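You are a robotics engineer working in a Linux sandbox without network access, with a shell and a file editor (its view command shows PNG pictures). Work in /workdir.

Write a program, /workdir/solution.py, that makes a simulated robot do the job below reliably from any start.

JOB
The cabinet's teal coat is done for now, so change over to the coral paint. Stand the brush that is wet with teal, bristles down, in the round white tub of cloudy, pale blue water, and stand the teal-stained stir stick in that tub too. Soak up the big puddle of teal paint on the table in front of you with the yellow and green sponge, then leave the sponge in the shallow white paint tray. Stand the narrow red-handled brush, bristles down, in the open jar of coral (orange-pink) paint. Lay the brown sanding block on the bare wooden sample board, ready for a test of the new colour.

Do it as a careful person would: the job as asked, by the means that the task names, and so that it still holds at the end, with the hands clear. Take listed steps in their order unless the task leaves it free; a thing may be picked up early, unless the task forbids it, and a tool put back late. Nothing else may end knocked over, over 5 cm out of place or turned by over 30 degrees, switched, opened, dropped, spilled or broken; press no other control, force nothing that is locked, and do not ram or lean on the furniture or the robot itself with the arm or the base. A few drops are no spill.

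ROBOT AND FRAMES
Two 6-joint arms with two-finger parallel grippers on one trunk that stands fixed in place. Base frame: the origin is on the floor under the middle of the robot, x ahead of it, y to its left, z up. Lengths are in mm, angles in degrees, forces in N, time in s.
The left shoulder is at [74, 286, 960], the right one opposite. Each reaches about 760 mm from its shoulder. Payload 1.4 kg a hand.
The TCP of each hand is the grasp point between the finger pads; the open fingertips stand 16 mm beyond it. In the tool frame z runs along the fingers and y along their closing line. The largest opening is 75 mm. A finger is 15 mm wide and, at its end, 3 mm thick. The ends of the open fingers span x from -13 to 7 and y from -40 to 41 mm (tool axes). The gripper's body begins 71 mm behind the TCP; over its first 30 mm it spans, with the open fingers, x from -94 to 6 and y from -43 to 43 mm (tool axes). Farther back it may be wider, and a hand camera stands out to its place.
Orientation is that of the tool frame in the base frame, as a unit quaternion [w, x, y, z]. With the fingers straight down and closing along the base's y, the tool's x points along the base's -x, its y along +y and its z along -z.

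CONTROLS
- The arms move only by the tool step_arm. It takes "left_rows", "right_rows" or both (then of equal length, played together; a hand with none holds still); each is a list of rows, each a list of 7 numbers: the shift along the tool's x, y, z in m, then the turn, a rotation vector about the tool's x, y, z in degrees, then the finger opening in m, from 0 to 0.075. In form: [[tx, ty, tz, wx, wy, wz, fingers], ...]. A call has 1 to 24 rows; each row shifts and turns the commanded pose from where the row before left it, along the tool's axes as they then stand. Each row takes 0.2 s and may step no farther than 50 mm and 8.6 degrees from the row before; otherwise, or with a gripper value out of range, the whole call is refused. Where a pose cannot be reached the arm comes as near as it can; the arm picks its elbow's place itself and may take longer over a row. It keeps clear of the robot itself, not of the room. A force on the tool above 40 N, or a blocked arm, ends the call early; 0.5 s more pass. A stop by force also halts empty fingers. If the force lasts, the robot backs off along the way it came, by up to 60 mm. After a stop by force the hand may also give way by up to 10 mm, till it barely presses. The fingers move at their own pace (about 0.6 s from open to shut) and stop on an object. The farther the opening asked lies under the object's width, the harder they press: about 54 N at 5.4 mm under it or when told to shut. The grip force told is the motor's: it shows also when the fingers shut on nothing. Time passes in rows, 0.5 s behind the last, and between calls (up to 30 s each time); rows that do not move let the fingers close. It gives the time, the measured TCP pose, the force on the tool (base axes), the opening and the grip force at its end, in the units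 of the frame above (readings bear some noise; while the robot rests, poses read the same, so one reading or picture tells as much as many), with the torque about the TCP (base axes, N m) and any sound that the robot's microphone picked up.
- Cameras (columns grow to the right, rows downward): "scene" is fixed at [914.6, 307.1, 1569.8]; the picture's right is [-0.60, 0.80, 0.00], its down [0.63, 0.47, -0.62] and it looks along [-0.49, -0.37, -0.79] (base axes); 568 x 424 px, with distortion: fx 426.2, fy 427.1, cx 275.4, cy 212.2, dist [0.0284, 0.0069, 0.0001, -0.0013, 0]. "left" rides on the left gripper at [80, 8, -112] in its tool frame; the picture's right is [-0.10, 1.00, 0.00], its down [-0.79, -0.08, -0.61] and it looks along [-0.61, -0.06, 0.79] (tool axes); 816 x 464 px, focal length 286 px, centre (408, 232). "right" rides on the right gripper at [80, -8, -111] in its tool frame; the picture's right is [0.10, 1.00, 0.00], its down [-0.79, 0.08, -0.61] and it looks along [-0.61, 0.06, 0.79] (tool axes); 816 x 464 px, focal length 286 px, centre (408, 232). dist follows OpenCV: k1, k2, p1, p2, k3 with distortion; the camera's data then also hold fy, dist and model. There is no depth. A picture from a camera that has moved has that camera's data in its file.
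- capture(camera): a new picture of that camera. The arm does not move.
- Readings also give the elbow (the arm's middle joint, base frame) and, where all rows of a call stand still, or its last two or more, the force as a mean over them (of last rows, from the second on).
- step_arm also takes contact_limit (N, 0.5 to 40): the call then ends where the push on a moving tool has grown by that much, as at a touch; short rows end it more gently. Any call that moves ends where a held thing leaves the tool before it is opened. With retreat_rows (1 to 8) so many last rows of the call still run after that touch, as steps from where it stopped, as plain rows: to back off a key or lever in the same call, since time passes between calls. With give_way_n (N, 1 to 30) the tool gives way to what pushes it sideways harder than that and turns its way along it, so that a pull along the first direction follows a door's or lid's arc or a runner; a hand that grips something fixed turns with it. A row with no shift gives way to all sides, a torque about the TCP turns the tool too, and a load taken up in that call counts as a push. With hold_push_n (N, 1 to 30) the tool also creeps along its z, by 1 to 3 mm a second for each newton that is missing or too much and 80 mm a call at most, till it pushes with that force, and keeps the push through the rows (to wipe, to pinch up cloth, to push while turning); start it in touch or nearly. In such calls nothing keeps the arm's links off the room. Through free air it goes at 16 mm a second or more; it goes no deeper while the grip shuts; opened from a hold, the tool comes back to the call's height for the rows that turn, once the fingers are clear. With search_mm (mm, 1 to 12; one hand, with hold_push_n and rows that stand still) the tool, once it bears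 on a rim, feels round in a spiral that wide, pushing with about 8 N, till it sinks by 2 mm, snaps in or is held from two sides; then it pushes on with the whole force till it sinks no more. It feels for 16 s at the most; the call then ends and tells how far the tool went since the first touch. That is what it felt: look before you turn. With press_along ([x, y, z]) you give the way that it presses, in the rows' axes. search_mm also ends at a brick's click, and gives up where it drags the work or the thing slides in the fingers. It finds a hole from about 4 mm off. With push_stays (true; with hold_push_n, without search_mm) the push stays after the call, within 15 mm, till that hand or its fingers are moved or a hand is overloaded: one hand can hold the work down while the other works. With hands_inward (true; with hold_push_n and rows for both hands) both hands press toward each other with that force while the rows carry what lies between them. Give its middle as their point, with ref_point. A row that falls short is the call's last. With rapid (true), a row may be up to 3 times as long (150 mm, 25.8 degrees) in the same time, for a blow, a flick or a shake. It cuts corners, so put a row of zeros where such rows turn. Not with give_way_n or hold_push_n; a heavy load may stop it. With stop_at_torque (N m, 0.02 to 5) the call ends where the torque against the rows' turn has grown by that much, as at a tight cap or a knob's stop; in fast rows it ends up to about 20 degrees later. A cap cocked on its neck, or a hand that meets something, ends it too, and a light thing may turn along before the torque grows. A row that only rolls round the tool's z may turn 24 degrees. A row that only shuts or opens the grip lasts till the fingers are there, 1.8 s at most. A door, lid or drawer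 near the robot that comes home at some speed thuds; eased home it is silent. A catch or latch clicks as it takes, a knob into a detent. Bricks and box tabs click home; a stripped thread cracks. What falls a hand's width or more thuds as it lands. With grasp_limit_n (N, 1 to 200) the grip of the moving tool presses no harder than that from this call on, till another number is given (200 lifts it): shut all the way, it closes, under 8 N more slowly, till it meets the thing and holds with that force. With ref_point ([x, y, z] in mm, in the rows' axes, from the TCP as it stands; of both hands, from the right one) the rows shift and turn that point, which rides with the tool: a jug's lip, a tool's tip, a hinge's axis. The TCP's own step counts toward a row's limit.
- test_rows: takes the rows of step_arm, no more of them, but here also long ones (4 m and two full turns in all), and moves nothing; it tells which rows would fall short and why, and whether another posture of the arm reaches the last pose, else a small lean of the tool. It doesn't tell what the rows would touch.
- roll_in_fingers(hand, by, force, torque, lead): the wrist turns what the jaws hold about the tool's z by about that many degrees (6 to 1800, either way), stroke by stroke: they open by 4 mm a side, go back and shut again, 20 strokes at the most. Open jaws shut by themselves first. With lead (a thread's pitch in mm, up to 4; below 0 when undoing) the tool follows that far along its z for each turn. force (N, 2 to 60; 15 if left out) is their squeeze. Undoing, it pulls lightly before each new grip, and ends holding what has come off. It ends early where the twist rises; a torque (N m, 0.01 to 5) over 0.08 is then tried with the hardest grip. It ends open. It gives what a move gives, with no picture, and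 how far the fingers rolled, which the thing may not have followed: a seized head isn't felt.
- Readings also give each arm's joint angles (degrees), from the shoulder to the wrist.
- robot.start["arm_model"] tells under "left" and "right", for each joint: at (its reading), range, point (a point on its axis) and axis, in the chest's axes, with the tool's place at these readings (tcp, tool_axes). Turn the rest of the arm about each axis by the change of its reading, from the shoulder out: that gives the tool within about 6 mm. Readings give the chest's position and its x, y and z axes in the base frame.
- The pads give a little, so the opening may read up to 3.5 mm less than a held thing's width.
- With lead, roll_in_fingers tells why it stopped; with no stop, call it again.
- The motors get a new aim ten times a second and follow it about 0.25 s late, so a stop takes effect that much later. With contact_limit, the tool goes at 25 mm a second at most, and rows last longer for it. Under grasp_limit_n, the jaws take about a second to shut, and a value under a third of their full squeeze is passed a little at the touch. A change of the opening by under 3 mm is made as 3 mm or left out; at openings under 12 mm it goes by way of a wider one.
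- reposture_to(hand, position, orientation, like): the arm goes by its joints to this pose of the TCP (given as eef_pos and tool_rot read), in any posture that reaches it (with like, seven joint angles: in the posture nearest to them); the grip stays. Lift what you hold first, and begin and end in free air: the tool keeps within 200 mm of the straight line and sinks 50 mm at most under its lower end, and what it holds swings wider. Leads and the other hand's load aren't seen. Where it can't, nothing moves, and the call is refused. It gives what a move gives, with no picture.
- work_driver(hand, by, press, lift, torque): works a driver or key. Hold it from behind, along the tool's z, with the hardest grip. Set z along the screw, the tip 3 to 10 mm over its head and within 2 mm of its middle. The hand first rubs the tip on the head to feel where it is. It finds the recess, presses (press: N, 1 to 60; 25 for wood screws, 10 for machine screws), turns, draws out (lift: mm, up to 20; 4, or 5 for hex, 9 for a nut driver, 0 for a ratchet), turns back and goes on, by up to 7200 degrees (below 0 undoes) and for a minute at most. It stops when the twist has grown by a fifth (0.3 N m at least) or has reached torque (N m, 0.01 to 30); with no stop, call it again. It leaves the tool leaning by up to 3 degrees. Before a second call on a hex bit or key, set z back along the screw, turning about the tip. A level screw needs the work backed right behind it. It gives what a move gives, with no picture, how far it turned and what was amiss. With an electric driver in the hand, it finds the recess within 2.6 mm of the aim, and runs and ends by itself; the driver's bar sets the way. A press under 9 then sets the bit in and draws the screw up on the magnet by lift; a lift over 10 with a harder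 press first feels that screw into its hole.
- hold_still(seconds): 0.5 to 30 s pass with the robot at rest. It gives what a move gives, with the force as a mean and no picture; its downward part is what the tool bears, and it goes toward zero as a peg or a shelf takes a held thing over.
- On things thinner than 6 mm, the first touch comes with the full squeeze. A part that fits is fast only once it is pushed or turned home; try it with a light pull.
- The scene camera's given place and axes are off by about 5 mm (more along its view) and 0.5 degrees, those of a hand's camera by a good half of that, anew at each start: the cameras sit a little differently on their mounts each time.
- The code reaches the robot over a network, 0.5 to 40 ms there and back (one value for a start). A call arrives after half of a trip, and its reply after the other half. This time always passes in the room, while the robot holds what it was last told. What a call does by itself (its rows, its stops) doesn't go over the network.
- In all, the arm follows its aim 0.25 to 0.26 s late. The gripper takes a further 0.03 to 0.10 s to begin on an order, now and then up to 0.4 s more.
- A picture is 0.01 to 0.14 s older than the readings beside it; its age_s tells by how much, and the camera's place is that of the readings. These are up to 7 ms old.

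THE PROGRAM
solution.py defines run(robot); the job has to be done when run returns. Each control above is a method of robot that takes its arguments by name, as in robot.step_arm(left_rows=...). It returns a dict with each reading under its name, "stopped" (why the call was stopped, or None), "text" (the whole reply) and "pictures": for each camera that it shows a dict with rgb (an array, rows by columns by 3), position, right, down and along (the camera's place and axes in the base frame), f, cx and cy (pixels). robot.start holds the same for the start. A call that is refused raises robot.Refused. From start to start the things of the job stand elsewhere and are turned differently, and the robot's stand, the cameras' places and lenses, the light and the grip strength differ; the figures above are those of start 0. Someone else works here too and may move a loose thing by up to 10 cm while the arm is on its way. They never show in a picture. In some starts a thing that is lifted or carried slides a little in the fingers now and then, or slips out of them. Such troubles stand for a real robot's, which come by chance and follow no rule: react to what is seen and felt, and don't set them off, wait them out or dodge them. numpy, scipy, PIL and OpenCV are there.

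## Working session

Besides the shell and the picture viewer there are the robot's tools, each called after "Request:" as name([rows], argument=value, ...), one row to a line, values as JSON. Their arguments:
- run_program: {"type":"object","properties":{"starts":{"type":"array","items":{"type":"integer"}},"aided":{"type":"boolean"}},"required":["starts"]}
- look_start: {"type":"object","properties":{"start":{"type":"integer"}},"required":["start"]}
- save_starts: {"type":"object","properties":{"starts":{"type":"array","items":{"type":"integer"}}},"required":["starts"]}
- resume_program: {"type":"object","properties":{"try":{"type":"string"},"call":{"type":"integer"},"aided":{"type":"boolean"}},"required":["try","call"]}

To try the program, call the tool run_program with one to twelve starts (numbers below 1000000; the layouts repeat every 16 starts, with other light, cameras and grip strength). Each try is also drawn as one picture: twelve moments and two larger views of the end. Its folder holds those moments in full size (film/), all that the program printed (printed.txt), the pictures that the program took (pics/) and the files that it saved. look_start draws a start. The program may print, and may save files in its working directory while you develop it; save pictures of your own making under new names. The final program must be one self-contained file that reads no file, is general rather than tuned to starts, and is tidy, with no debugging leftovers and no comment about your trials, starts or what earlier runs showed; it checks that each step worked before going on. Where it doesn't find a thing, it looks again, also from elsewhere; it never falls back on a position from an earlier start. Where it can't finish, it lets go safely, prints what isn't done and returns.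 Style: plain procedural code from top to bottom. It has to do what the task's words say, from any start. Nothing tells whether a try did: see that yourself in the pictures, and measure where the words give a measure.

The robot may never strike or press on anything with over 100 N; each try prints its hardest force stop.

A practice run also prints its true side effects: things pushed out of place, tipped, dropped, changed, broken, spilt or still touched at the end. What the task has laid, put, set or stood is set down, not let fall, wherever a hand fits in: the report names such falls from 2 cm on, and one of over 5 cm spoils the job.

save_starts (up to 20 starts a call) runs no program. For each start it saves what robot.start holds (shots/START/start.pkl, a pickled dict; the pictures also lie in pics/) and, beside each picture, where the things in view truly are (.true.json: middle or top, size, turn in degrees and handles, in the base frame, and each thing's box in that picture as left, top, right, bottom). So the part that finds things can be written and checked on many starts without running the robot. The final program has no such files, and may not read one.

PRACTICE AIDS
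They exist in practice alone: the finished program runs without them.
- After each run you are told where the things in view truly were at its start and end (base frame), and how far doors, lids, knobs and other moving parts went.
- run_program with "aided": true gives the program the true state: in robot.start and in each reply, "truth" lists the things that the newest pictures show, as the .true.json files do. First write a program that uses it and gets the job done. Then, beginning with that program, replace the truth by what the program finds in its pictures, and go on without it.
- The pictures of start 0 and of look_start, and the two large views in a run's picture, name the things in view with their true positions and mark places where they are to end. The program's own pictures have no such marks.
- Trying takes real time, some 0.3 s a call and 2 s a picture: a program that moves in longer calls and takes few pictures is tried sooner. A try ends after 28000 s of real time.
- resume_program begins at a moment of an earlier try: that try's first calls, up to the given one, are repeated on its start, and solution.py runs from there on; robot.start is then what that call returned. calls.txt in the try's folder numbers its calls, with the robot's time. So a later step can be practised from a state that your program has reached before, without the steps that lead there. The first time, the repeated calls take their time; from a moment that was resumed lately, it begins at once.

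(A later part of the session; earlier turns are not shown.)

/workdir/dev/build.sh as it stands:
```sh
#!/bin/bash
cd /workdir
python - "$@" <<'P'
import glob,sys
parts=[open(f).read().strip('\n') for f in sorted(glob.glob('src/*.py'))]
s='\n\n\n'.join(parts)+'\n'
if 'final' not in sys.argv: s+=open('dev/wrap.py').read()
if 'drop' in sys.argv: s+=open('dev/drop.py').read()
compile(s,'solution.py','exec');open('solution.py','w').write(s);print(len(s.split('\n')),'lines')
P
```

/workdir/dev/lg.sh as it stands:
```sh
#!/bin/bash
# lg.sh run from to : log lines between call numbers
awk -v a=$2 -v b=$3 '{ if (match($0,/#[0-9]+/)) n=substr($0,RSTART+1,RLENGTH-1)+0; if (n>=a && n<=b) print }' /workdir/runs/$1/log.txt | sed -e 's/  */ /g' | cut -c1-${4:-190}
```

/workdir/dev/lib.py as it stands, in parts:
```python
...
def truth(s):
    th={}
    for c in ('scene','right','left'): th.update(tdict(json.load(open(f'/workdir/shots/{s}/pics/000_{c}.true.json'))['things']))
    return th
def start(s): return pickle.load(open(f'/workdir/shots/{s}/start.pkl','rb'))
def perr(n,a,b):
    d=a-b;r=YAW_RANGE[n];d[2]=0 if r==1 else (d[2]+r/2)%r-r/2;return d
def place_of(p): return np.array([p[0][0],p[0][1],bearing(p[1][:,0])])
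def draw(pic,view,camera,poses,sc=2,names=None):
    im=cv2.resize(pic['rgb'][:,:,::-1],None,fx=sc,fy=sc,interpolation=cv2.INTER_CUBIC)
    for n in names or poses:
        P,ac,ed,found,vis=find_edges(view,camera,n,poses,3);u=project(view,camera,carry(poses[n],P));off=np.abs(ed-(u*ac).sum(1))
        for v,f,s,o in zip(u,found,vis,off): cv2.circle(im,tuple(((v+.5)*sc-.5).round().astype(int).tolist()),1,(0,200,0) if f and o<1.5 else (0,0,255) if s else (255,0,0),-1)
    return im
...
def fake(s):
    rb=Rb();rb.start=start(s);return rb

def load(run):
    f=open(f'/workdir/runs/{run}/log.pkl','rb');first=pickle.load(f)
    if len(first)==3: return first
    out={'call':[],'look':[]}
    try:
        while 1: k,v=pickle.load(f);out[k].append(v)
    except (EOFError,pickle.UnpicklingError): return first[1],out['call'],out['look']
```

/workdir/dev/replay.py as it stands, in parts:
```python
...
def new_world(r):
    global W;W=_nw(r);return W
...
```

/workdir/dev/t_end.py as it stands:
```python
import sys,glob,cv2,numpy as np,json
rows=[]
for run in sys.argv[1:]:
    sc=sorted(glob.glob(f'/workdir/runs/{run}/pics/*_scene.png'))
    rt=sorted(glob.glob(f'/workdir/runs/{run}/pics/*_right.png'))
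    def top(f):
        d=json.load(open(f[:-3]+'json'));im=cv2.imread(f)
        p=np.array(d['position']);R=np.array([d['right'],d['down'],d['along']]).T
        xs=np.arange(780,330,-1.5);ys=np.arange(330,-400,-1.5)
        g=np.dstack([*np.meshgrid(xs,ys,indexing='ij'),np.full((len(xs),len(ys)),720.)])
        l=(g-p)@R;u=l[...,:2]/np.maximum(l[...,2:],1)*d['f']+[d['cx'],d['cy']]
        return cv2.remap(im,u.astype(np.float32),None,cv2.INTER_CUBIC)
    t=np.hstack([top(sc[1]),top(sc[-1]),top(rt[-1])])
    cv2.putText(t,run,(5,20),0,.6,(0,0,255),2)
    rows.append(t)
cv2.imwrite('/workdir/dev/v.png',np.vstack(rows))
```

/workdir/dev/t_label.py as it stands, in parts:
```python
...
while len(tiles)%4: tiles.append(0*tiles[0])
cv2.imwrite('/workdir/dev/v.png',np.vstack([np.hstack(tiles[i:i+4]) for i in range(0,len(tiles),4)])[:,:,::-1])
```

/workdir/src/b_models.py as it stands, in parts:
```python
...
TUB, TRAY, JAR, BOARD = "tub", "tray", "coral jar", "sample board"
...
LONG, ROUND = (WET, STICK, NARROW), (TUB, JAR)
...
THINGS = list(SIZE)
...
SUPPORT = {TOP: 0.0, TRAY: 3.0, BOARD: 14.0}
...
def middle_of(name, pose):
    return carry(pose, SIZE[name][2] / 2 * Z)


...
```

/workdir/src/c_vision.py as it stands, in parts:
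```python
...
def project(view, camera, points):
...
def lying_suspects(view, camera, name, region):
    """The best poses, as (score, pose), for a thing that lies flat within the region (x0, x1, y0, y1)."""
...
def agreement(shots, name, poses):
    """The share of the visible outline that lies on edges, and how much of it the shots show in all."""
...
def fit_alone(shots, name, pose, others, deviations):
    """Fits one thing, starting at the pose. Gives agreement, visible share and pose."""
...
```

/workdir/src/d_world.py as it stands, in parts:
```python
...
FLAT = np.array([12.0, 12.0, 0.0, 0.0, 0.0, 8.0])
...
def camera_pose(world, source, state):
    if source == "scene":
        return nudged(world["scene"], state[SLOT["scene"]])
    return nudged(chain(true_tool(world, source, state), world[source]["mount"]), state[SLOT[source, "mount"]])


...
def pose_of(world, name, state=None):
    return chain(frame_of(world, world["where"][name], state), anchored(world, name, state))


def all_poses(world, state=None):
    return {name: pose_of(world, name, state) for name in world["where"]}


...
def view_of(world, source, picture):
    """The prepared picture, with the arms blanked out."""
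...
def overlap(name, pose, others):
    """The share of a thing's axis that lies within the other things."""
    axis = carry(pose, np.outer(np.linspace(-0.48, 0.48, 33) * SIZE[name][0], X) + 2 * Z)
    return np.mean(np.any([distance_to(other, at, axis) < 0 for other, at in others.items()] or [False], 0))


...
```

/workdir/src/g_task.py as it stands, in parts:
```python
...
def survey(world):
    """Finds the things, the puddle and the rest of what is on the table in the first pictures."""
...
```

```bash
cd /workdir; export OMP_NUM_THREADS=1; cat > dev/t_margin.py <<'P'
exec(open('/workdir/dev/lib.py').read())
import collections
runs=sorted(os.path.basename(os.path.dirname(f)) for p in sys.argv[1:] for f in glob.glob(f'/workdir/runs/{p}*/log.pkl'))
allg=collections.defaultdict(list)
for run in runs:
    st,calls,looks=load(run);low=[];jumps=[]
    for l in looks:
        w=dict(l['before']);b=dict(w);w.update(l['after']);w['reply']=b['reply']=l['reply']
        for n in w['where']:
            if n in b['where'] and w['where'][n] in SUPPORT and b['where'][n] in SUPPORT:
                d=np.linalg.norm(middle_of(n,pose_of(w,n))-middle_of(n,pose_of(b,n)))
                if d>8 and not l['start'] and n in l['truth']:
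                    e=middle_of(n,pose_of(w,n))-l['truth'][n]['centre']
                    o=np.median([middle_of(m,pose_of(w,m))-l['truth'][m]['centre'] for m in (TUB,TRAY,JAR,BOARD) if m in l['truth'] and m in w['where']],0)
                    jumps.append('#%d %s %s jump %.0f err %.0f'%(l['n'],l['src'],n,d,np.linalg.norm((e-o)[:2])))
        if l['src']!='scene' or l['start']: continue
        p=calls[l['n']-1][2]['pictures']['scene'];cam=camera_pose(w,'scene',w['mean']);ps=all_poses(w);v=view_of(w,'scene',p)
        for n in ps:
            if w['where'][n] in SUPPORT:
                a,vis=agreement([(v,cam)],n,ps)
                if vis>.4 or n in l['wanted'] and vis>.15:
                    allg[n].append(a)
                    if a<.55: low.append('#%d %s%s %.2f/%.1f'%(l['n'],n[:3]+n[-1],'*'*(n in l['wanted']),a,vis))
    print(run,'LOW',len(low),*low[:7],'| JUMPS',*jumps,flush=True)
for n,g in allg.items(): print(n,len(g),np.percentile(g,[.5,2,10,50]).round(2).tolist())
P
timeout 570 python dev/t_margin.py 016 022
```

```text
016_start100 LOW 0 | JUMPS
016_start101 LOW 2 #150 redh 0.45/0.9 #173 tubb 0.55/0.6 | JUMPS #147 left red brush jump 42 err 61 #151 scene red brush jump 60 err 2
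016_start102 LOW 0 | JUMPS #12 right teal brush jump 87 err 3
016_start103 LOW 0 | JUMPS
016_start108 LOW 0 | JUMPS
016_start110 LOW 0 | JUMPS #4 right tray jump 8 err 2 #4 right stir stick jump 8 err 5
016_start96 LOW 0 | JUMPS #3 left sanding block jump 11 err 6 #3 left sample board jump 11 err 8 #3 left red brush jump 11 err 8 #3 left coral jar jump 8 err 3
016_start97 LOW 0 | JUMPS #3 left sanding block jump 9 err 5 #3 left sample board jump 9 err 3 #3 left red brush jump 9 err 5 #3 left coral jar jump 8 err 2 #4 right teal brush jump 13 err 9 #4 right sponge jump 12 err 7 #4 right sample board jump 9 err 5 #4 right tub jump 10 err 2 #4 right tray jump 13 err 7 #4 right stir stick jump 13 err 9
016_start98 LOW 0 | JUMPS
016_start99 LOW 5 #200 sank* 0.47/0.5 #203 sank* 0.51/1.0 #207 sank 0.54/1.0 #208 sank 0.50/1.0 #210 sank* 0.54/1.0 | JUMPS
022_start214 LOW 0 | JUMPS #183 scene sanding block jump 89 err 4 #201 scene coral jar jump 22 err 17 #206 scene coral jar jump 22 err 2
022_start216 LOW 0 | JUMPS #148 scene sanding block jump 63 err 3
022_start217 LOW 0 | JUMPS
022_start218 LOW 0 | JUMPS #81 right stir stick jump 65 err 3 #266 left sanding block jump 15 err 6
022_start219 LOW 0 | JUMPS
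022_start220 LOW 0 | JUMPS
022_start221 LOW 0 | JUMPS #12 right teal brush jump 50 err 1
022_start222 LOW 9 #244 sank* 0.50/1.0 #247 sank 0.49/1.0 #248 sank 0.51/1.0 #249 sank 0.51/1.0 #254 sank 0.51/1.0 #255 sank 0.53/1.0 #267 sank 0.51/1.0 | JUMPS #8 right sponge jump 8 err 4
022_start223 LOW 0 | JUMPS #4 right teal brush jump 9 err 6 #4 right sponge jump 9 err 4 #4 right tray jump 10 err 4 #4 right stir stick jump 9 err 6 #51 right stir stick jump 97 err 5
teal brush 62 [0.79, 0.8, 0.9, 0.92]
sponge 774 [0.58, 0.63, 0.75, 0.91]
sanding block 831 [0.51, 0.6, 0.88, 0.99]
sample board 891 [0.87, 0.89, 0.92, 1.0]
red brush 557 [0.85, 0.89, 0.93, 0.99]
tub 887 [0.57, 0.6, 0.69, 0.83]
coral jar 876 [0.86, 0.86, 0.94, 1.0]
tray 888 [0.73, 0.82, 0.92, 1.0]
stir stick 228 [0.59, 0.74, 0.78, 0.84]
```

```bash
cd /workdir; export OMP_NUM_THREADS=1; cat > dev/t_weak.py <<'P'
exec(open('/workdir/dev/lib.py').read())
tiles=[]
for spec in sys.argv[1:]:
    run,n,name=spec.split(':');name=globals()[name]
    st,calls,looks=load(run);l=[l for l in looks if l['n']==int(n)][-1]
    w=dict(l['before']);w.update(l['after']);w['reply']=l['reply'];src=l['src']
    p=calls[l['n']-1][2]['pictures'][src];cam=camera_pose(w,src,w['mean']);ps=all_poses(w);v=view_of(w,src,p)
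    k=6 if src=='scene' else 2
    im=draw(p,v,cam,ps,k,[name]);im=cv2.copyMakeBorder(im,300,300,300,300,0);c=(project(v,cam,middle_of(name,ps[name])[None])[0]*k).astype(int)+300
    t=im[c[1]-230:c[1]+230,c[0]-230:c[0]+230].copy();cv2.putText(t,spec+' %.2f/%.1f'%agreement([(v,cam)],name,ps),(5,18),0,.5,(255,0,255),1);tiles.append(t)
while len(tiles)%3: tiles.append(0*tiles[0])
cv2.imwrite('/workdir/dev/v.png',np.vstack([np.hstack(tiles[i:i+3]) for i in range(0,len(tiles),3)]))
P
for f in runs/016*/log.txt runs/022*/log.txt runs/019*/log.txt; do grep 'look scene' $f | grep -o '^ *#[0-9]*\|tubb 0\.[0-5][0-9]/[01]\.[4-9]' | grep -B1 tubb | tr '\n' ' ' | cut -c1-150 | sed "s|^|$f |"; echo; done | grep tubb; python dev/t_weak.py 022_start222:248:BLOCK 016_start99:208:BLOCK 016_start101:173:TUB
```

```text
runs/016_start101/log.txt   #173 tubb 0.55/0.6 
runs/022_start217/log.txt   #79 tubb 0.59/0.6   #86 tubb 0.59/0.6   #87 tubb 0.59/0.6 --    #113 tubb 0.58/0.6   #116 tubb 0.58/0.6 --   #131 tubb 0.58/0.6 --   #144 tubb 0.55/
runs/019_start149/log.txt   #258 tubb 0.58/0.7 --   #342 tubb 0.59/0.7 
```

View /workdir/dev/v.png

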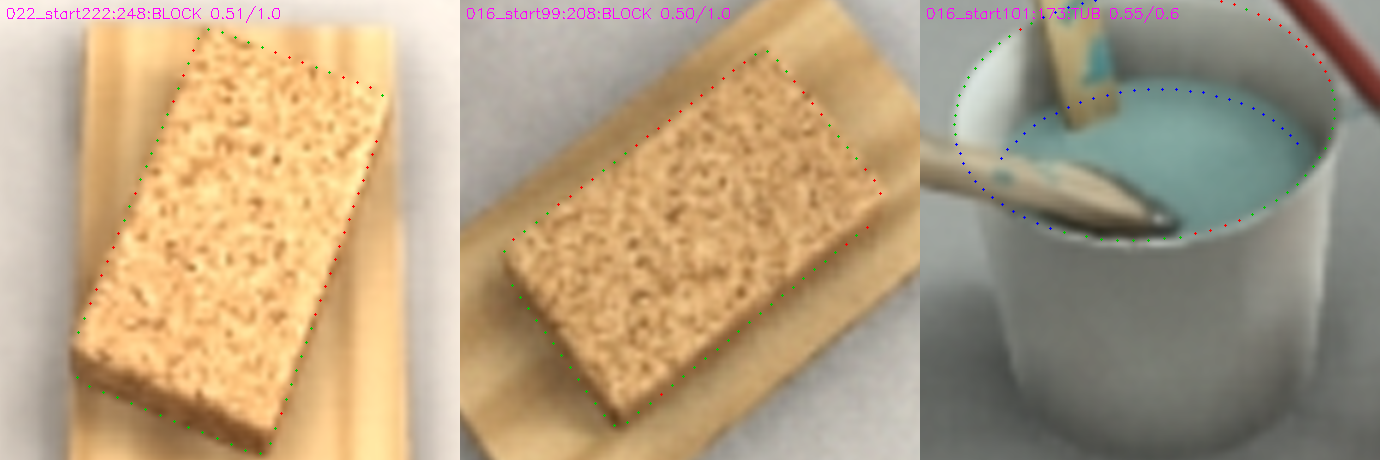

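```bash
cd /workdir; export OMP_NUM_THREADS=1; cat runs/01[4-9]*/log.txt runs/022*/log.txt | grep MOVED | sed 's/.*call [0-9]* //; s/ \[.*//' | sort | uniq -c; cat > dev/t_false.py <<'P'
exec(open('/workdir/dev/lib.py').read())
import collections
runs=sorted(os.path.basename(os.path.dirname(f)) for p in sys.argv[1:] for f in glob.glob(f'/workdir/runs/{p}*/log.pkl'))
out=[]
for run in runs:
    st,calls,looks=load(run);lastk=None
    for l in looks:
        if l['start']: continue
        w=dict(l['before']);w.update(l['after']);w['reply']=l['reply'];src=l['src']
        names=[n for n in l['wanted'] if w['where'].get(n) in SUPPORT and len(l['wanted'])<3]
        if not names: continue
        p=calls[l['n']-1][2]['pictures'][src];cam=camera_pose(w,src,w['mean']);ps=all_poses(w);v=view_of(w,src,p)
        for n in names:
            region=np.repeat(ps[n][0][:2],2)+[-135,135,-135,135];others={o:q for o,q in ps.items() if o!=n}
            nb={o:q for o,q in others.items() if o!=w['where'][n]}
            a0,v0=agreement([(v,cam)],n,ps);T=F=(0,0,0,0)
            for s,q in lying_suspects(v,cam,n,region):
                s-=.6*overlap(n,q,nb)
                if s<.3: continue
                a,vi,q=fit_alone([(v,cam)],n,q,others,.8*FLAT*[1,1,1,1,1,n not in ROUND]);t=s+a-overlap(n,q,others)
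                d=np.linalg.norm((q[0]-ps[n][0])[:2])
                if d<11: T=max(T,(t,a,vi,d))
                elif vi>.3 and a>.45: F=max(F,(t,a,vi,d))
            out.append((run,l['n'],src,n,w['where'][n],a0,v0,T,F))
    pickle.dump(out,open('/workdir/dev/false.pkl','wb'));print(run,len(out),flush=True)
P
timeout 3000 python dev/t_false.py 016 022 015 > dev/false.txt 2>&1; tail -3 dev/false.txt
```

```text
      4 red brush
      1 sample board
      3 sanding block
      7 sponge
      3 stir stick
      7 teal brush
022_start221 902
022_start222 939
022_start223 975
```

```bash
cd /workdir; grep 'MOVED.*sample board' runs/*/log.txt; cat > dev/t_false2.py <<'P'
import pickle,numpy as np,collections
o=pickle.load(open('/workdir/dev/false.pkl','rb'))
by=collections.defaultdict(list)
for r in o: by[r[3],r[4],r[2]=='scene'].append(r)
for k,rs in sorted(by.items()):
    good=[r for r in rs if r[7][0]>0 and r[7][2]>.3];F=[r for r in rs if r[8][0]>.95]
    print(k,len(rs),'true total',np.percentile([r[7][0] for r in good] or [0],[0,5,50]).round(2),'agree',np.percentile([r[7][1] for r in good] or [0],[0,5,50]).round(2),'| false n',len(F),'total',np.percentile([r[8][0] for r in F] or [0],[50,90,100]).round(2),'agree',np.percentile([r[8][1] for r in F] or [0],[50,90,100]).round(2))
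print()
for r in o:
    if r[8][0]>.95 and (r[5]<(.8 if 'brush' in r[3] or 'stick' in r[3] else .55) or r[6]<.2): print(*r[:5],'noted %.2f/%.2f'%r[5:7],'T',np.round(r[7],2),'F',np.round(r[8],2))
P
python dev/t_false2.py
```

```text
runs/017_start121/log.txt:   !!MOVED call 293 sample board [683.0, 261.0, 727.0] -> [765.0, 244.0, 727.0]
('coral jar', 'table', True) 85 true total [1.32 1.53 1.75] agree [0.83 0.86 1.  ] | false n 40 total [1.16 1.3  1.5 ] agree [0.57 0.69 0.78]
('red brush', 'table', False) 58 true total [1.32 1.48 1.6 ] agree [0.81 0.99 1.  ] | false n 58 total [1.21 1.3  1.4 ] agree [0.6  0.71 0.79]
('red brush', 'table', True) 29 true total [1.71 1.82 1.92] agree [0.92 0.93 0.99] | false n 29 total [1.32 1.36 1.38] agree [0.66 0.69 0.93]
('sample board', 'table', True) 30 true total [1.48 1.79 1.95] agree [0.85 0.88 1.  ] | false n 30 total [1.25 1.38 1.46] agree [0.56 0.74 0.76]
('sanding block', 'sample board', True) 84 true total [0.02 0.04 0.32] agree [0.41 0.45 0.69] | false n 0 total [0. 0. 0.] agree [0. 0. 0.]
('sanding block', 'table', False) 56 true total [1.49 1.53 1.8 ] agree [0.92 0.94 1.  ] | false n 44 total [1.42 1.48 1.5 ] agree [0.6  0.64 0.81]
('sanding block', 'table', True) 28 true total [1.82 1.84 1.96] agree [0.96 0.97 1.  ] | false n 25 total [1.14 1.26 1.39] agree [0.54 0.6  0.66]
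('sponge', 'table', False) 62 true total [1.51 1.7  1.93] agree [0.63 0.91 1.  ] | false n 5 total [1.17 1.23 1.24] agree [0.57 0.58 0.59]
('sponge', 'table', True) 31 true total [1.63 1.65 1.92] agree [0.72 0.78 0.99] | false n 1 total [1.09 1.09 1.09] agree [0.64 0.64 0.64]
('sponge', 'tray', True) 84 true total [1.33 1.44 1.87] agree [0.66 0.75 0.96] | false n 5 total [1.04 1.13 1.13] agree [0.47 0.49 0.5 ]
('stir stick', 'table', False) 74 true total [1.14 1.17 1.31] agree [0.74 0.79 0.82] | false n 73 total [1.1  1.17 1.38] agree [0.62 0.8  0.85]
('stir stick', 'table', True) 46 true total [1.3  1.34 1.48] agree [0.73 0.77 0.84] | false n 18 total [0.99 1.07 1.2 ] agree [0.56 0.64 0.77]
('teal brush', 'table', False) 64 true total [1.26 1.29 1.32] agree [0.73 0.88 0.92] | false n 0 total [0. 0. 0.] agree [0. 0. 0.]
('teal brush', 'table', True) 32 true total [1.65 1.74 1.79] agree [0.82 0.89 0.93] | false n 1 total [0.96 0.96 0.96] agree [0.48 0.48 0.48]
('tray', 'table', True) 29 true total [1.62 1.66 1.93] agree [0.98 0.99 1.  ] | false n 28 total [1.2  1.26 1.27] agree [0.6  0.66 0.73]
('tub', 'table', True) 183 true total [1.13 1.23 1.38] agree [0.63 0.7  0.86] | false n 0 total [0. 0. 0.] agree [0. 0. 0.]

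015_start13 49 right stir stick table noted 0.80/0.57 T [1.2  0.8  0.57 0.02] F [ 1.07  0.6   0.89 59.53]
015_start20 50 right stir stick table noted 0.79/0.55 T [1.19 0.79 0.55 0.02] F [ 1.11  0.6   0.88 59.57]
015_start23 51 right stir stick table noted 0.74/0.56 T [1.48 0.74 0.55 3.36] F [ 1.14  0.67  0.43 30.62]
015_start24 50 right stir stick table noted 0.79/0.56 T [1.18 0.79 0.56 0.02] F [ 1.13  0.61  0.84 59.18]
015_start26 68 right stir stick table noted 0.78/0.62 T [1.26 0.78 0.62 0.01] F [ 1.14  0.79  0.46 35.44]
016_start100 49 right stir stick table noted 0.80/0.57 T [1.2  0.8  0.57 0.04] F [ 1.11  0.6   0.89 59.46]
016_start103 49 right stir stick table noted 0.74/0.59 T [1.48 0.74 0.59 0.07] F [ 1.18  0.71  0.5  21.39]
022_start216 52 right stir stick table noted 0.80/0.57 T [1.2  0.8  0.57 0.08] F [ 1.15  0.6   0.88 59.14]
022_start221 59 right stir stick table noted 0.80/0.57 T [1.21 0.8  0.57 0.07] F [ 1.09  0.59  0.89 59.6 ]
022_start221 77 scene stir stick table noted 0.59/0.70 T [0 0 0 0] F [ 0.98  0.61  0.71 11.9 ]
022_start221 79 scene stir stick table noted 0.59/0.71 T [0 0 0 0] F [ 0.96  0.59  0.71 11.91]
022_start221 81 right stir stick table noted 0.67/0.76 T [0 0 0 0] F [ 1.38  0.81  0.81 12.04]
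022_start221 83 right stir stick table noted 0.77/0.60 T [0 0 0 0] F [ 1.33  0.84  0.7  12.  ]
022_start223 49 right stir stick table noted 0.79/0.55 T [1.19 0.79 0.55 0.07] F [ 1.02  0.6   0.88 59.49]
```

```bash
cd /workdir; export OMP_NUM_THREADS=1; dev/lg.sh 016_start101 144 158 230; python dev/relook.py 016_start101 147,150
```

```text
 #144 t268 travel left to [436. 207. 822.] err [ 3. 0.2 -1.1] 0.6deg op 75
 #145 t268 look left sank 1.00/1.0 samd 0.96/0.9 redh 1.00/0.7
 ~ red brush EST table c[427, 173, 726] yaw -106 tilt 0 TRUE c[419, 173, 725] yaw -105.0 tilt 0 z [719.0, 731.0]
 !!MOVED call 146 red brush [419.0, 173.0, 725.0] -> [449.0, 116.0, 725.0]
 #146 t270 line left to [437. 207. 757.] err [-2. 0.4 -1.4] 0.2deg op 42
 search red brush False -> (array([471., 176., 726.]), 77, 0) TRUE c[449, 116, 725] yaw -102.0 tilt 0 z [719.0, 731.0]
 #147 t270 look left sank 0.92/0.9 samd 0.98/0.5 redh 0.80/0.5
 ~ red brush EST table c[470, 173, 726] yaw 77 tilt 0 TRUE c[449, 116, 725] yaw -102.0 tilt 0 z [719.0, 731.0]
 !!SETBACK #147 take the red brush needs another grasp
 #148 t274 line left to [436. 206. 845.] err [-1. -0.5 -0.4] 0.3deg op 42
#149 t275 withdraw -> None
 #150 t275 look scene False spoe 0.87/1.0 sank 0.82/1.0 samd 1.00/1.0 redh 0.45/0.9 tubb 0.69/0.6 corr 0.95/1.0 tray 0.87/1.0
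 ~ coral jar EST table c[677, 22, 754] yaw 0 tilt 0 TRUE c[669, 24, 754] yaw -177.0 tilt 0 z [720.0, 788.0]
 #150 t275 locate coral jar False -> True
 search red brush False -> (array([457., 115., 726.]), -103, 0) TRUE c[449, 116, 725] yaw -102.0 tilt 0 z [719.0, 731.0]
 #151 t275 look scene False spoe 0.88/1.0 sank 0.82/1.0 samd 1.00/1.0 redh 0.99/0.8 tubb 0.71/0.6 corr 0.92/1.0 tray 0.87/1.0
 ~ red brush EST table c[457, 115, 726] yaw -103 tilt 0 TRUE c[449, 116, 725] yaw -102.0 tilt 0 z [719.0, 731.0]
 #151 t275 locate red brush False -> True
 #151 t275 plan red brush -> ('red brush', 'coral jar', 'left')
 #152 t280 travel left to [464. 149. 822.] err [-0.6 0.9 -0.2] 0.2deg op 75
 #153 t280 look left sank 1.00/1.0 samd 1.00/1.0 redh 1.00/0.6 corr 0.00/0.2
 ~ red brush EST table c[457, 116, 726] yaw -103 tilt 0 TRUE c[449, 116, 725] yaw -102.0 tilt 0 z [719.0, 731.0]
 #154 t282 line left to [465. 151. 757.] err [-2.6 -0. -1.3] 0.5deg op 34
 #155 t282 look left sank 1.00/0.8 samd 0.94/0.9 redh 0.99/0.7
 ~ red brush EST table c[457, 116, 726] yaw -103 tilt 0 TRUE c[449, 116, 725] yaw -102.0 tilt 0 z [719.0, 731.0]
 #156 t284 line left to [465. 150. 757.] err [-0.5 -0.3 -0. ] 0.0deg op 34
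 #156 t284 settle left to [465. 150. 757.] err [-0.5 -0.3 -0. ] 0.0deg op 34
 #157 t286 line left to [465. 150. 734.] err [-0.1 -0.3 1. ] 0.1deg op 34
 #157 t286 settle left 2 to [465. 150. 734.] err [-0.1 -0.3 1. ] 0.1deg op 34
 #158 t288 set_grip left 0.0 -> 15.0 54N
 track 1.00 [0. 0. 0.]
147 left ['red brush'] 0.7s sank 0.92/0.9 samd 0.98/0.5 redh 0.80/0.5
    red brush EST table c[470, 173, 726] yaw 77 tilt 0 TRUE c[449, 116, 725] yaw -102.0 tilt 0
150 scene ['coral jar'] 0.4s teah 0.79/0.4 spoe 0.87/1.0 sank 0.82/1.0 samd 1.00/1.0 redh 0.44/0.9 tubb 0.69/0.6 corr 1.00/1.0 tray 0.87/1.0 stik 0.77/0.5
    coral jar EST table c[677, 22, 754] yaw 0 tilt 0 TRUE c[669, 24, 754] yaw -177.0 tilt 0
```

View /workdir/dev/v.png

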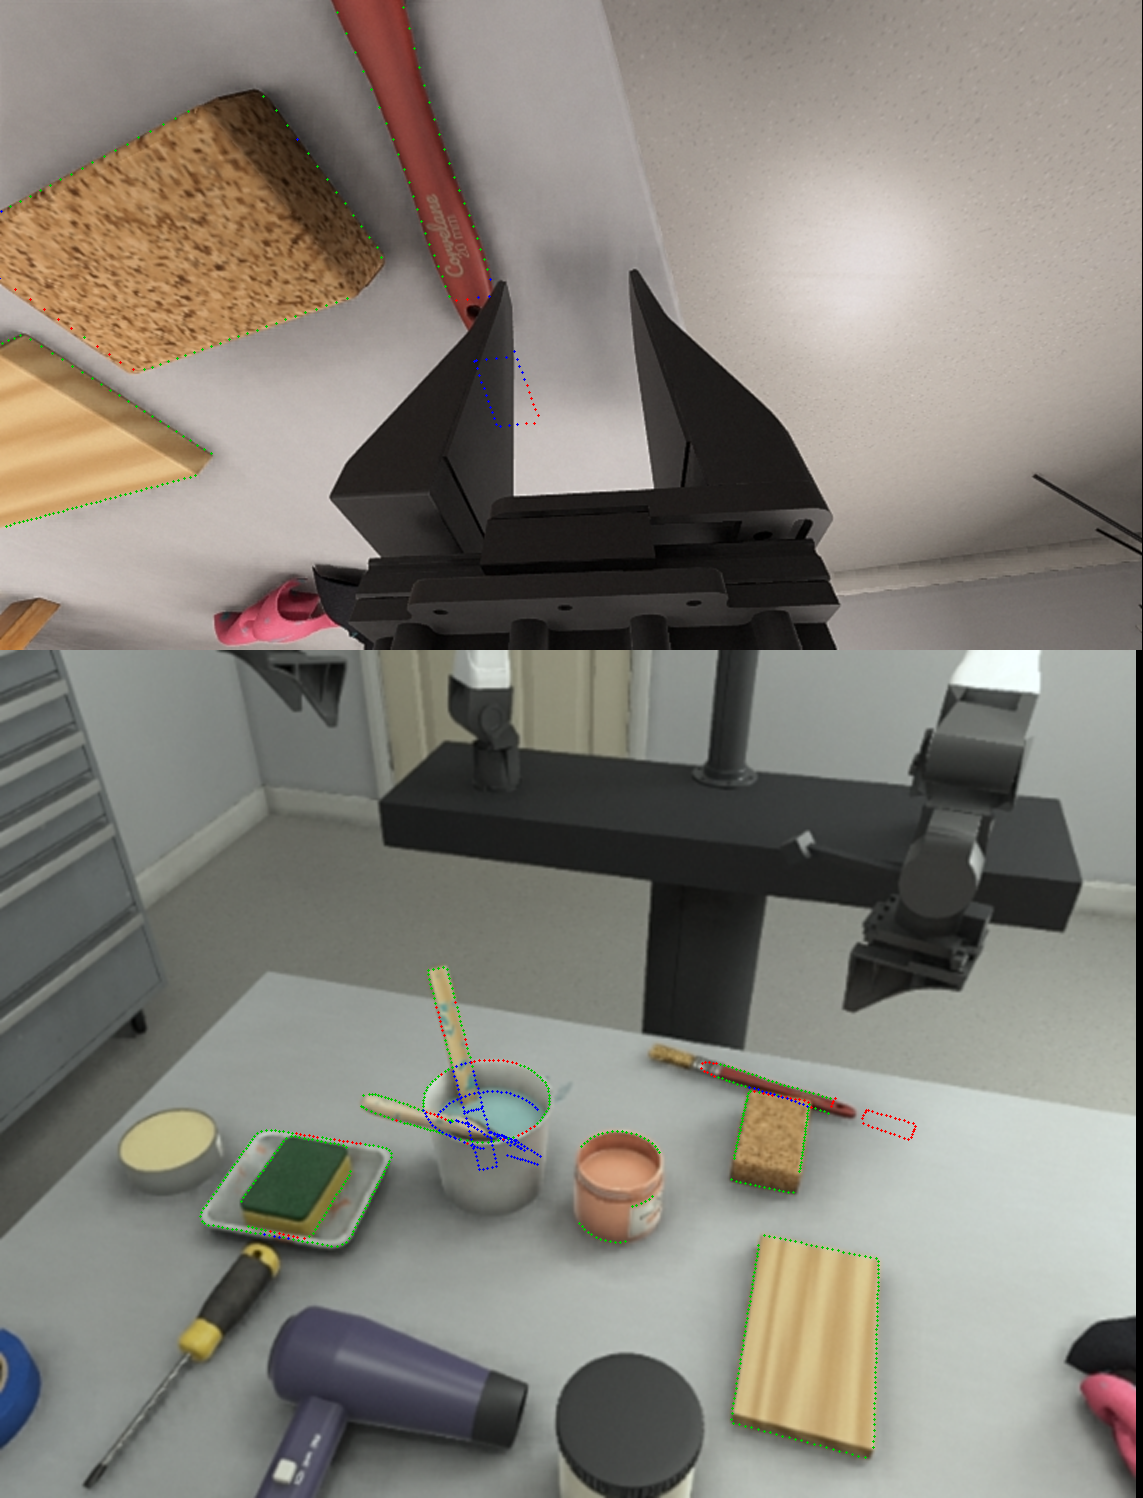

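```bash
cd /workdir; export OMP_NUM_THREADS=1; cat > dev/t_look2.py <<'P'
exec(open('/workdir/dev/lib.py').read())
E=[]
for s in range(76):
    if not os.path.exists(f'/workdir/shots/{s}/start.pkl'): continue
    rb=fake(s);T=truth(s);w=new_world(rb);survey(w)
    e=np.array([perr(n,place_of(pose_of(w,n)),T[n]) if n in w['where'] and n in T else [np.nan]*3 for n in THINGS])
    e-=np.nanmedian(e,0);E.append(e)
    if np.isnan(e).any() or (np.abs(e)>[12,12,6]).any(): print(s,[(n,x) for n,x in zip(THINGS,e) if not (np.abs(x)<=[12,12,6]).all()],flush=True)
E=np.array(E);print(len(E))
for k,n in enumerate(THINGS): print(n,np.nanmean(E[:,k],0),np.nanstd(E[:,k],0),np.nanmax(np.abs(E[:,k]),0))
P
timeout 575 python dev/t_look2.py
```

```text
76
teal brush [-0.6 -0.8 -0. ] [1.  0.8 0.2] [3.2 3.  0.6]
sponge [ 0.1 -0.5 -0. ] [1.  0.3 0.3] [3.  1.3 1. ]
sanding block [ 0.   2.3 -0.1] [1.4 1.4 0.2] [3.8 7.8 0.8]
sample board [0.8 2.9 0. ] [1.4 1.8 0.3] [4.6 7.  0.8]
red brush [-0.7  1.9  0.2] [1.5 1.3 0.3] [4.4 5.4 0.9]
tub [ 0.6 -1.2  0. ] [0.9 0.7 0.2] [3.4 3.4 0.5]
coral jar [-0.1  1.1  0. ] [0.6 0.8 0.2] [1.9 3.5 0.5]
tray [ 0.2 -0.3  0. ] [1.  0.6 0.2] [3.2 1.9 0.7]
stir stick [-0.4 -0.6 -0.2] [1.2 0.7 0.3] [3.8 2.7 0.8]
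```

```bash
cd /workdir; export OMP_NUM_THREADS=1; python dev/replay.py 021_start214 022_start214 174 | tail -4 | cut -c1-230; dev/build.sh final; python dev/lint.py | grep -v shadows
```

```text
166 left sank 1.00/0.5 samd 1.00/0.4 | jar [487.2  81.3 720. ] tub [686.1 -44.6 720. ]
167 scene spoe 0.85/0.9 sank 0.99/1.0 samd 1.00/0.8 redh 1.00/0.5 tubb 0.87/0.6 corr 0.95/1.0 tray 0.98/0.8 | jar [487.2  81.3 720. ] tub [686.1 -44.6 720. ]
172 left spoe 0.97/0.9 tubb 0.85/0.6 tray 0.96/0.6 | jar [487.3  81.2 720. ] tub [686.2 -44.8 720. ]
173 scene spoe 0.85/0.9 sank 0.99/1.0 samd 1.00/0.8 redh 0.83/0.7 tubb 0.94/0.6 corr 0.94/0.8 tray 0.98/0.8 | jar [487.5  80.9 720. ] tub [686.4 -45.2 720. ]
1790 lines
unused top ['run']
line undefined {'step'}
[]
```

Request:
run_program(starts=[232,233,234,235,236,237,238,239], aided=false)

```text
start 232: the program ran to its end; ended at 354 s after 216 calls; force stops 0; side effects: none; picture: runs/023_start232/film.png
truly, at the start (base frame, mm): wet paint brush middle [389.0, -289.0, 727.0], turned 88.0 degrees; brush water tub middle [631.0, -75.0, 770.0], turned 86.0 degrees; used stir stick middle [480.0, -280.0, 722.0], turned -90.0 degrees; wax sponge middle [544.0, -258.0, 736.0]; white paint tray middle [670.0, -240.0, 730.0], turned -90.0 degrees; sanding block middle [507.0, 271.0, 735.0], turned 157.0 degrees; bare sample board middle [703.0, 177.0, 727.0], turned -170.0 degrees; narrow paint brush middle [410.0, 246.0, 725.0], turned -93.0 degrees; coral paint jar middle [446.0, 50.0, 754.0], turned -43.0 degrees
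truly, at the end (base frame, mm): wet paint brush middle [632.0, -33.0, 818.0], turned -92.0 degrees; brush water tub middle [631.0, -75.0, 770.0], turned 86.0 degrees; used stir stick middle [677.0, -74.0, 812.0], turned 166.0 degrees; wax sponge middle [673.0, -240.0, 740.0]; white paint tray middle [671.0, -240.0, 730.0], turned -90.0 degrees; sanding block middle [692.0, 176.0, 749.0], turned -169.0 degrees; bare sample board middle [703.0, 177.0, 727.0], turned -170.0 degrees; narrow paint brush middle [459.0, 1.0, 813.0], turned 105.0 degrees; coral paint jar middle [446.0, 50.0, 754.0], turned -43.0 degrees; coral paint jar lid middle [450.0, 750.0, 727.0], turned -90.0 degrees
truly, parts that move: hair dryer switch slides from 0 (shut) to 26 (open) mm: -0 at the start, -0 to -0 on the way, -0 at the end

start 233: the program ran to its end; ended at 389 s after 226 calls; force stops 0; side effects: none; picture: runs/023_start233/film.png
truly, at the start (base frame, mm): wet paint brush middle [383.0, -190.0, 727.0], turned -83.0 degrees; brush water tub middle [610.0, -50.0, 770.0], turned -90.0 degrees; used stir stick middle [483.0, -248.0, 722.0], turned -91.0 degrees; wax sponge middle [546.0, -266.0, 736.0]; white paint tray middle [675.0, -216.0, 730.0], turned -87.0 degrees; sanding block middle [494.0, 265.0, 735.0], turned 128.0 degrees; bare sample board middle [683.0, 261.0, 727.0], turned 11.0 degrees; narrow paint brush middle [398.0, 221.0, 725.0], turned -90.0 degrees; coral paint jar middle [619.0, 83.0, 754.0], turned 142.0 degrees
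truly, at the end (base frame, mm): wet paint brush middle [647.0, -71.0, 818.0], turned 151.0 degrees; brush water tub middle [610.0, -50.0, 770.0], turned -90.0 degrees; used stir stick middle [582.0, -87.0, 811.0], turned 27.0 degrees; wax sponge middle [680.0, -216.0, 740.0]; white paint tray middle [675.0, -216.0, 730.0], turned -86.0 degrees; sanding block middle [669.0, 260.0, 749.0], turned -169.0 degrees; bare sample board middle [683.0, 261.0, 727.0], turned 11.0 degrees; narrow paint brush middle [602.0, 38.0, 810.0], turned 69.0 degrees; coral paint jar middle [619.0, 83.0, 754.0], turned 143.0 degrees
truly, parts that move: hair dryer switch slides from 0 (shut) to 26 (open) mm: -0 at the start, -0 to -0 on the way, -0 at the end

start 234: the program ran to its end; ended at 451 s after 259 calls; force stops 0; side effects: none; picture: runs/023_start234/film.png
truly, at the start (base frame, mm): wet paint brush middle [450.0, -238.0, 727.0], turned -90.0 degrees; brush water tub middle [711.0, -98.0, 770.0], turned 176.0 degrees; used stir stick middle [479.0, -405.0, 722.0], turned 10.0 degrees; wax sponge middle [586.0, -277.0, 736.0]; white paint tray middle [720.0, -240.0, 730.0], turned -90.0 degrees; sanding block middle [552.0, 328.0, 735.0], turned -177.0 degrees; bare sample board middle [773.0, 225.0, 727.0], turned -13.0 degrees; narrow paint brush middle [421.0, 106.0, 725.0], turned 80.0 degrees; coral paint jar middle [681.0, 23.0, 754.0], turned 89.0 degrees
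truly, at the end (base frame, mm): wet paint brush middle [669.0, -84.0, 824.0], turned -14.0 degrees; brush water tub middle [711.0, -98.0, 770.0], turned 176.0 degrees; used stir stick middle [687.0, -137.0, 812.0], turned 51.0 degrees; wax sponge middle [721.0, -255.0, 740.0]; white paint tray middle [720.0, -240.0, 730.0], turned -90.0 degrees; sanding block middle [744.0, 221.0, 749.0], turned 166.0 degrees; bare sample board middle [773.0, 225.0, 727.0], turned -13.0 degrees; narrow paint brush middle [636.0, 9.0, 821.0], turned 15.0 degrees; coral paint jar middle [681.0, 23.0, 754.0], turned 89.0 degrees
truly, parts that move: hair dryer switch slides from 0 (shut) to 26 (open) mm: -0 at the start, -0 to -0 on the way, -0 at the end
Setback: the stir stick needs another grasp

start 235: the program ran to its end; ended at 351 s after 212 calls; force stops 0; side effects: none; picture: runs/023_start235/film.png
truly, at the start (base frame, mm): wet paint brush middle [350.0, -288.0, 727.0], turned -90.0 degrees; brush water tub middle [605.0, -147.0, 770.0], turned -174.0 degrees; used stir stick middle [416.0, -323.0, 722.0], turned 95.0 degrees; wax sponge middle [502.0, -300.0, 736.0]; white paint tray middle [620.0, -290.0, 730.0], turned -90.0 degrees; sanding block middle [463.0, 172.0, 735.0], turned -99.0 degrees; bare sample board middle [624.0, 238.0, 727.0], turned 44.0 degrees; narrow paint brush middle [337.0, 71.0, 725.0], turned 115.0 degrees; coral paint jar middle [498.0, -22.0, 754.0], turned 167.0 degrees
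truly, at the end (base frame, mm): wet paint brush middle [636.0, -119.0, 817.0], turned -138.0 degrees; brush water tub middle [605.0, -147.0, 770.0], turned -174.0 degrees; used stir stick middle [646.0, -171.0, 813.0], turned 145.0 degrees; wax sponge middle [620.0, -291.0, 740.0]; white paint tray middle [621.0, -290.0, 730.0], turned -90.0 degrees; sanding block middle [625.0, 240.0, 749.0], turned 44.0 degrees; bare sample board middle [624.0, 238.0, 727.0], turned 44.0 degrees; narrow paint brush middle [531.0, -56.0, 811.0], turned 134.0 degrees; coral paint jar middle [498.0, -22.0, 754.0], turned 167.0 degrees; coral paint jar lid middle [400.0, 700.0, 727.0], turned -90.0 degrees
truly, parts that move: hair dryer switch slides from 0 (shut) to 26 (open) mm: -0 at the start, -0 to -0 on the way, -0 at the end; mirror door turns from 0 (shut) to 120 (open) degrees: 0 at the start, 0 to 0 on the way, 0 at the end

start 236: the program ran to its end; ended at 390 s after 234 calls; force stops 0; side effects: none; picture: runs/023_start236/film.png
truly, at the start (base frame, mm): wet paint brush middle [350.0, -238.0, 727.0], turned -90.0 degrees; brush water tub middle [630.0, -107.0, 770.0], turned -86.0 degrees; used stir stick middle [417.0, -319.0, 722.0], turned -76.0 degrees; wax sponge middle [510.0, -260.0, 736.0]; white paint tray middle [628.0, -248.0, 730.0], turned -2.0 degrees; sanding block middle [448.0, 232.0, 735.0], turned 76.0 degrees; bare sample board middle [642.0, 214.0, 727.0], turned 53.0 degrees; narrow paint brush middle [327.0, 134.0, 725.0], turned -105.0 degrees; coral paint jar middle [454.0, 55.0, 754.0], turned -124.0 degrees; open wax tin middle [625.0, -405.0, 735.0], turned -90.0 degrees
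truly, at the end (base frame, mm): wet paint brush middle [640.0, -66.0, 818.0], turned -103.0 degrees; brush water tub middle [630.0, -107.0, 770.0], turned -86.0 degrees; used stir stick middle [588.0, -89.0, 811.0], turned -15.0 degrees; wax sponge middle [630.0, -248.0, 740.0]; white paint tray middle [628.0, -248.0, 730.0], turned -2.0 degrees; sanding block middle [645.0, 215.0, 749.0], turned -137.0 degrees; bare sample board middle [642.0, 214.0, 727.0], turned 53.0 degrees; narrow paint brush middle [452.0, 8.0, 811.0], turned 88.0 degrees; coral paint jar middle [454.0, 55.0, 754.0], turned -124.0 degrees; coral paint jar lid middle [400.0, 750.0, 727.0], turned -90.0 degrees
truly, parts that move: hair dryer switch slides from 0 (shut) to 26 (open) mm: -0 at the start, -0 to -0 on the way, -0 at the end

start 237: the program ran to its end; ended at 372 s after 217 calls; force stops 0; side effects: none; picture: runs/023_start237/film.png
truly, at the start (base frame, mm): wet paint brush middle [401.0, -243.0, 727.0], turned -95.0 degrees; brush water tub middle [675.0, -20.0, 770.0], turned -130.0 degrees; used stir stick middle [480.0, -280.0, 722.0], turned -90.0 degrees; wax sponge middle [529.0, -268.0, 736.0]; white paint tray middle [658.0, -257.0, 730.0], turned -106.0 degrees; sanding block middle [468.0, 142.0, 735.0], turned -59.0 degrees; bare sample board middle [684.0, 239.0, 727.0], turned 10.0 degrees; narrow paint brush middle [431.0, 337.0, 725.0], turned -91.0 degrees; coral paint jar middle [487.0, 14.0, 754.0], turned 79.0 degrees
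truly, at the end (base frame, mm): wet paint brush middle [712.0, -46.0, 820.0], turned 144.0 degrees; brush water tub middle [675.0, -20.0, 770.0], turned -130.0 degrees; used stir stick middle [657.0, -61.0, 810.0], turned 55.0 degrees; wax sponge middle [661.0, -257.0, 740.0]; white paint tray middle [657.0, -257.0, 730.0], turned -106.0 degrees; sanding block middle [672.0, 238.0, 749.0], turned 11.0 degrees; bare sample board middle [684.0, 239.0, 727.0], turned 10.0 degrees; narrow paint brush middle [508.0, -27.0, 810.0], turned 118.0 degrees; coral paint jar middle [487.0, 14.0, 754.0], turned 79.0 degrees; coral paint jar lid middle [450.0, 750.0, 727.0], turned -90.0 degrees
truly, parts that move: hair dryer switch slides from 0 (shut) to 26 (open) mm: -0 at the start, -0 to -0 on the way, -0 at the end

start 238: the program ran to its end; ended at 457 s after 261 calls; force stops 0; side effects: none; picture: runs/023_start238/film.png
truly, at the start (base frame, mm): wet paint brush middle [418.0, -225.0, 727.0], turned -107.0 degrees; brush water tub middle [721.0, -40.0, 770.0], turned 73.0 degrees; used stir stick middle [501.0, -328.0, 722.0], turned -92.0 degrees; wax sponge middle [560.0, -260.0, 736.0]; white paint tray middle [670.0, -240.0, 730.0], turned -90.0 degrees; sanding block middle [507.0, 221.0, 735.0], turned -84.0 degrees; bare sample board middle [708.0, 262.0, 727.0], turned -140.0 degrees; narrow paint brush middle [411.0, 214.0, 725.0], turned 105.0 degrees; coral paint jar middle [585.0, -54.0, 754.0], turned -109.0 degrees
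truly, at the end (base frame, mm): wet paint brush middle [756.0, -68.0, 821.0], turned 140.0 degrees; brush water tub middle [721.0, -40.0, 770.0], turned 73.0 degrees; used stir stick middle [702.0, -80.0, 810.0], turned 56.0 degrees; wax sponge middle [672.0, -240.0, 740.0]; white paint tray middle [671.0, -240.0, 730.0], turned -90.0 degrees; sanding block middle [698.0, 252.0, 749.0], turned 20.0 degrees; bare sample board middle [708.0, 262.0, 727.0], turned -140.0 degrees; narrow paint brush middle [578.0, -100.0, 810.0], turned 82.0 degrees; coral paint jar middle [585.0, -54.0, 754.0], turned -109.0 degrees; coral paint jar lid middle [450.0, 750.0, 727.0], turned -90.0 degrees
truly, parts that move: hair dryer switch slides from 0 (shut) to 26 (open) mm: -0 at the start, -0 to -0 on the way, -0 at the end; mirror door turns from 0 (shut) to 120 (open) degrees: 0 at the start, 0 to 0 on the way, 0 at the end
Setback: the right hand was held up on its way

start 239: the program ran to its end; ended at 349 s after 213 calls; force stops 0; side effects: none; picture: runs/023_start239/film.png
truly, at the start (base frame, mm): wet paint brush middle [400.0, -188.0, 727.0], turned -90.0 degrees; brush water tub middle [618.0, -40.0, 770.0], turned 175.0 degrees; used stir stick middle [480.0, -230.0, 722.0], turned -90.0 degrees; wax sponge middle [540.0, -208.0, 736.0]; white paint tray middle [676.0, -213.0, 730.0], turned 2.0 degrees; sanding block middle [409.0, 178.0, 735.0], turned 0.0 degrees; bare sample board middle [642.0, 277.0, 727.0], turned 125.0 degrees; narrow paint brush middle [372.0, 334.0, 725.0], turned -106.0 degrees; coral paint jar middle [459.0, 59.0, 754.0], turned 178.0 degrees
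truly, at the end (base frame, mm): wet paint brush middle [631.0, 1.0, 819.0], turned -107.0 degrees; brush water tub middle [618.0, -40.0, 770.0], turned 175.0 degrees; used stir stick middle [663.0, -37.0, 810.0], turned -174.0 degrees; wax sponge middle [676.0, -212.0, 740.0]; white paint tray middle [676.0, -213.0, 730.0], turned 2.0 degrees; sanding block middle [645.0, 276.0, 749.0], turned -45.0 degrees; bare sample board middle [642.0, 277.0, 727.0], turned 125.0 degrees; narrow paint brush middle [470.0, 12.0, 810.0], turned 103.0 degrees; coral paint jar middle [459.0, 59.0, 754.0], turned 178.0 degrees
truly, parts that move: hair dryer switch slides from 0 (shut) to 26 (open) mm: -0 at the start, -0 to -0 on the way, -0 at the end
```

```bash
cd /workdir; export OMP_NUM_THREADS=1; python dev/t_end.py 023_start23{2,3,4,5}; cp dev/v.png dev/v1.png; python dev/t_end.py 023_start23{6,7,8,9}; python - <<'P'
import cv2,numpy as np
a,b=cv2.imread('/workdir/dev/v1.png'),cv2.imread('/workdir/dev/v.png')
cv2.imwrite('/workdir/dev/v.png',np.hstack([a[:,:974],b[:,:974]]))
P
grep -B6 -A5 reposture runs/023_start238/calls.txt | tr '\n' ';'; ls runs/023_start238/film
```

```text
23 42.1 s step_arm;24 42.1 s capture;25 42.9 s capture;26 50.0 s step_arm;27 50.9 s step_arm;28 52.2 s step_arm;29 53.0 s reposture_to;30 59.6 s step_arm;31 64.5 s step_arm;32 64.6 s capture;33 65.3 s capture;34 67.5 s step_arm;00_0s.png
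01_65s.png
02_95s.png
03_155s.png
04_236s.png
05_291s.png
06_325s.png
07_355s.png
08_404s.png
09_454s.png
10_456s.png
11_457s.png
```

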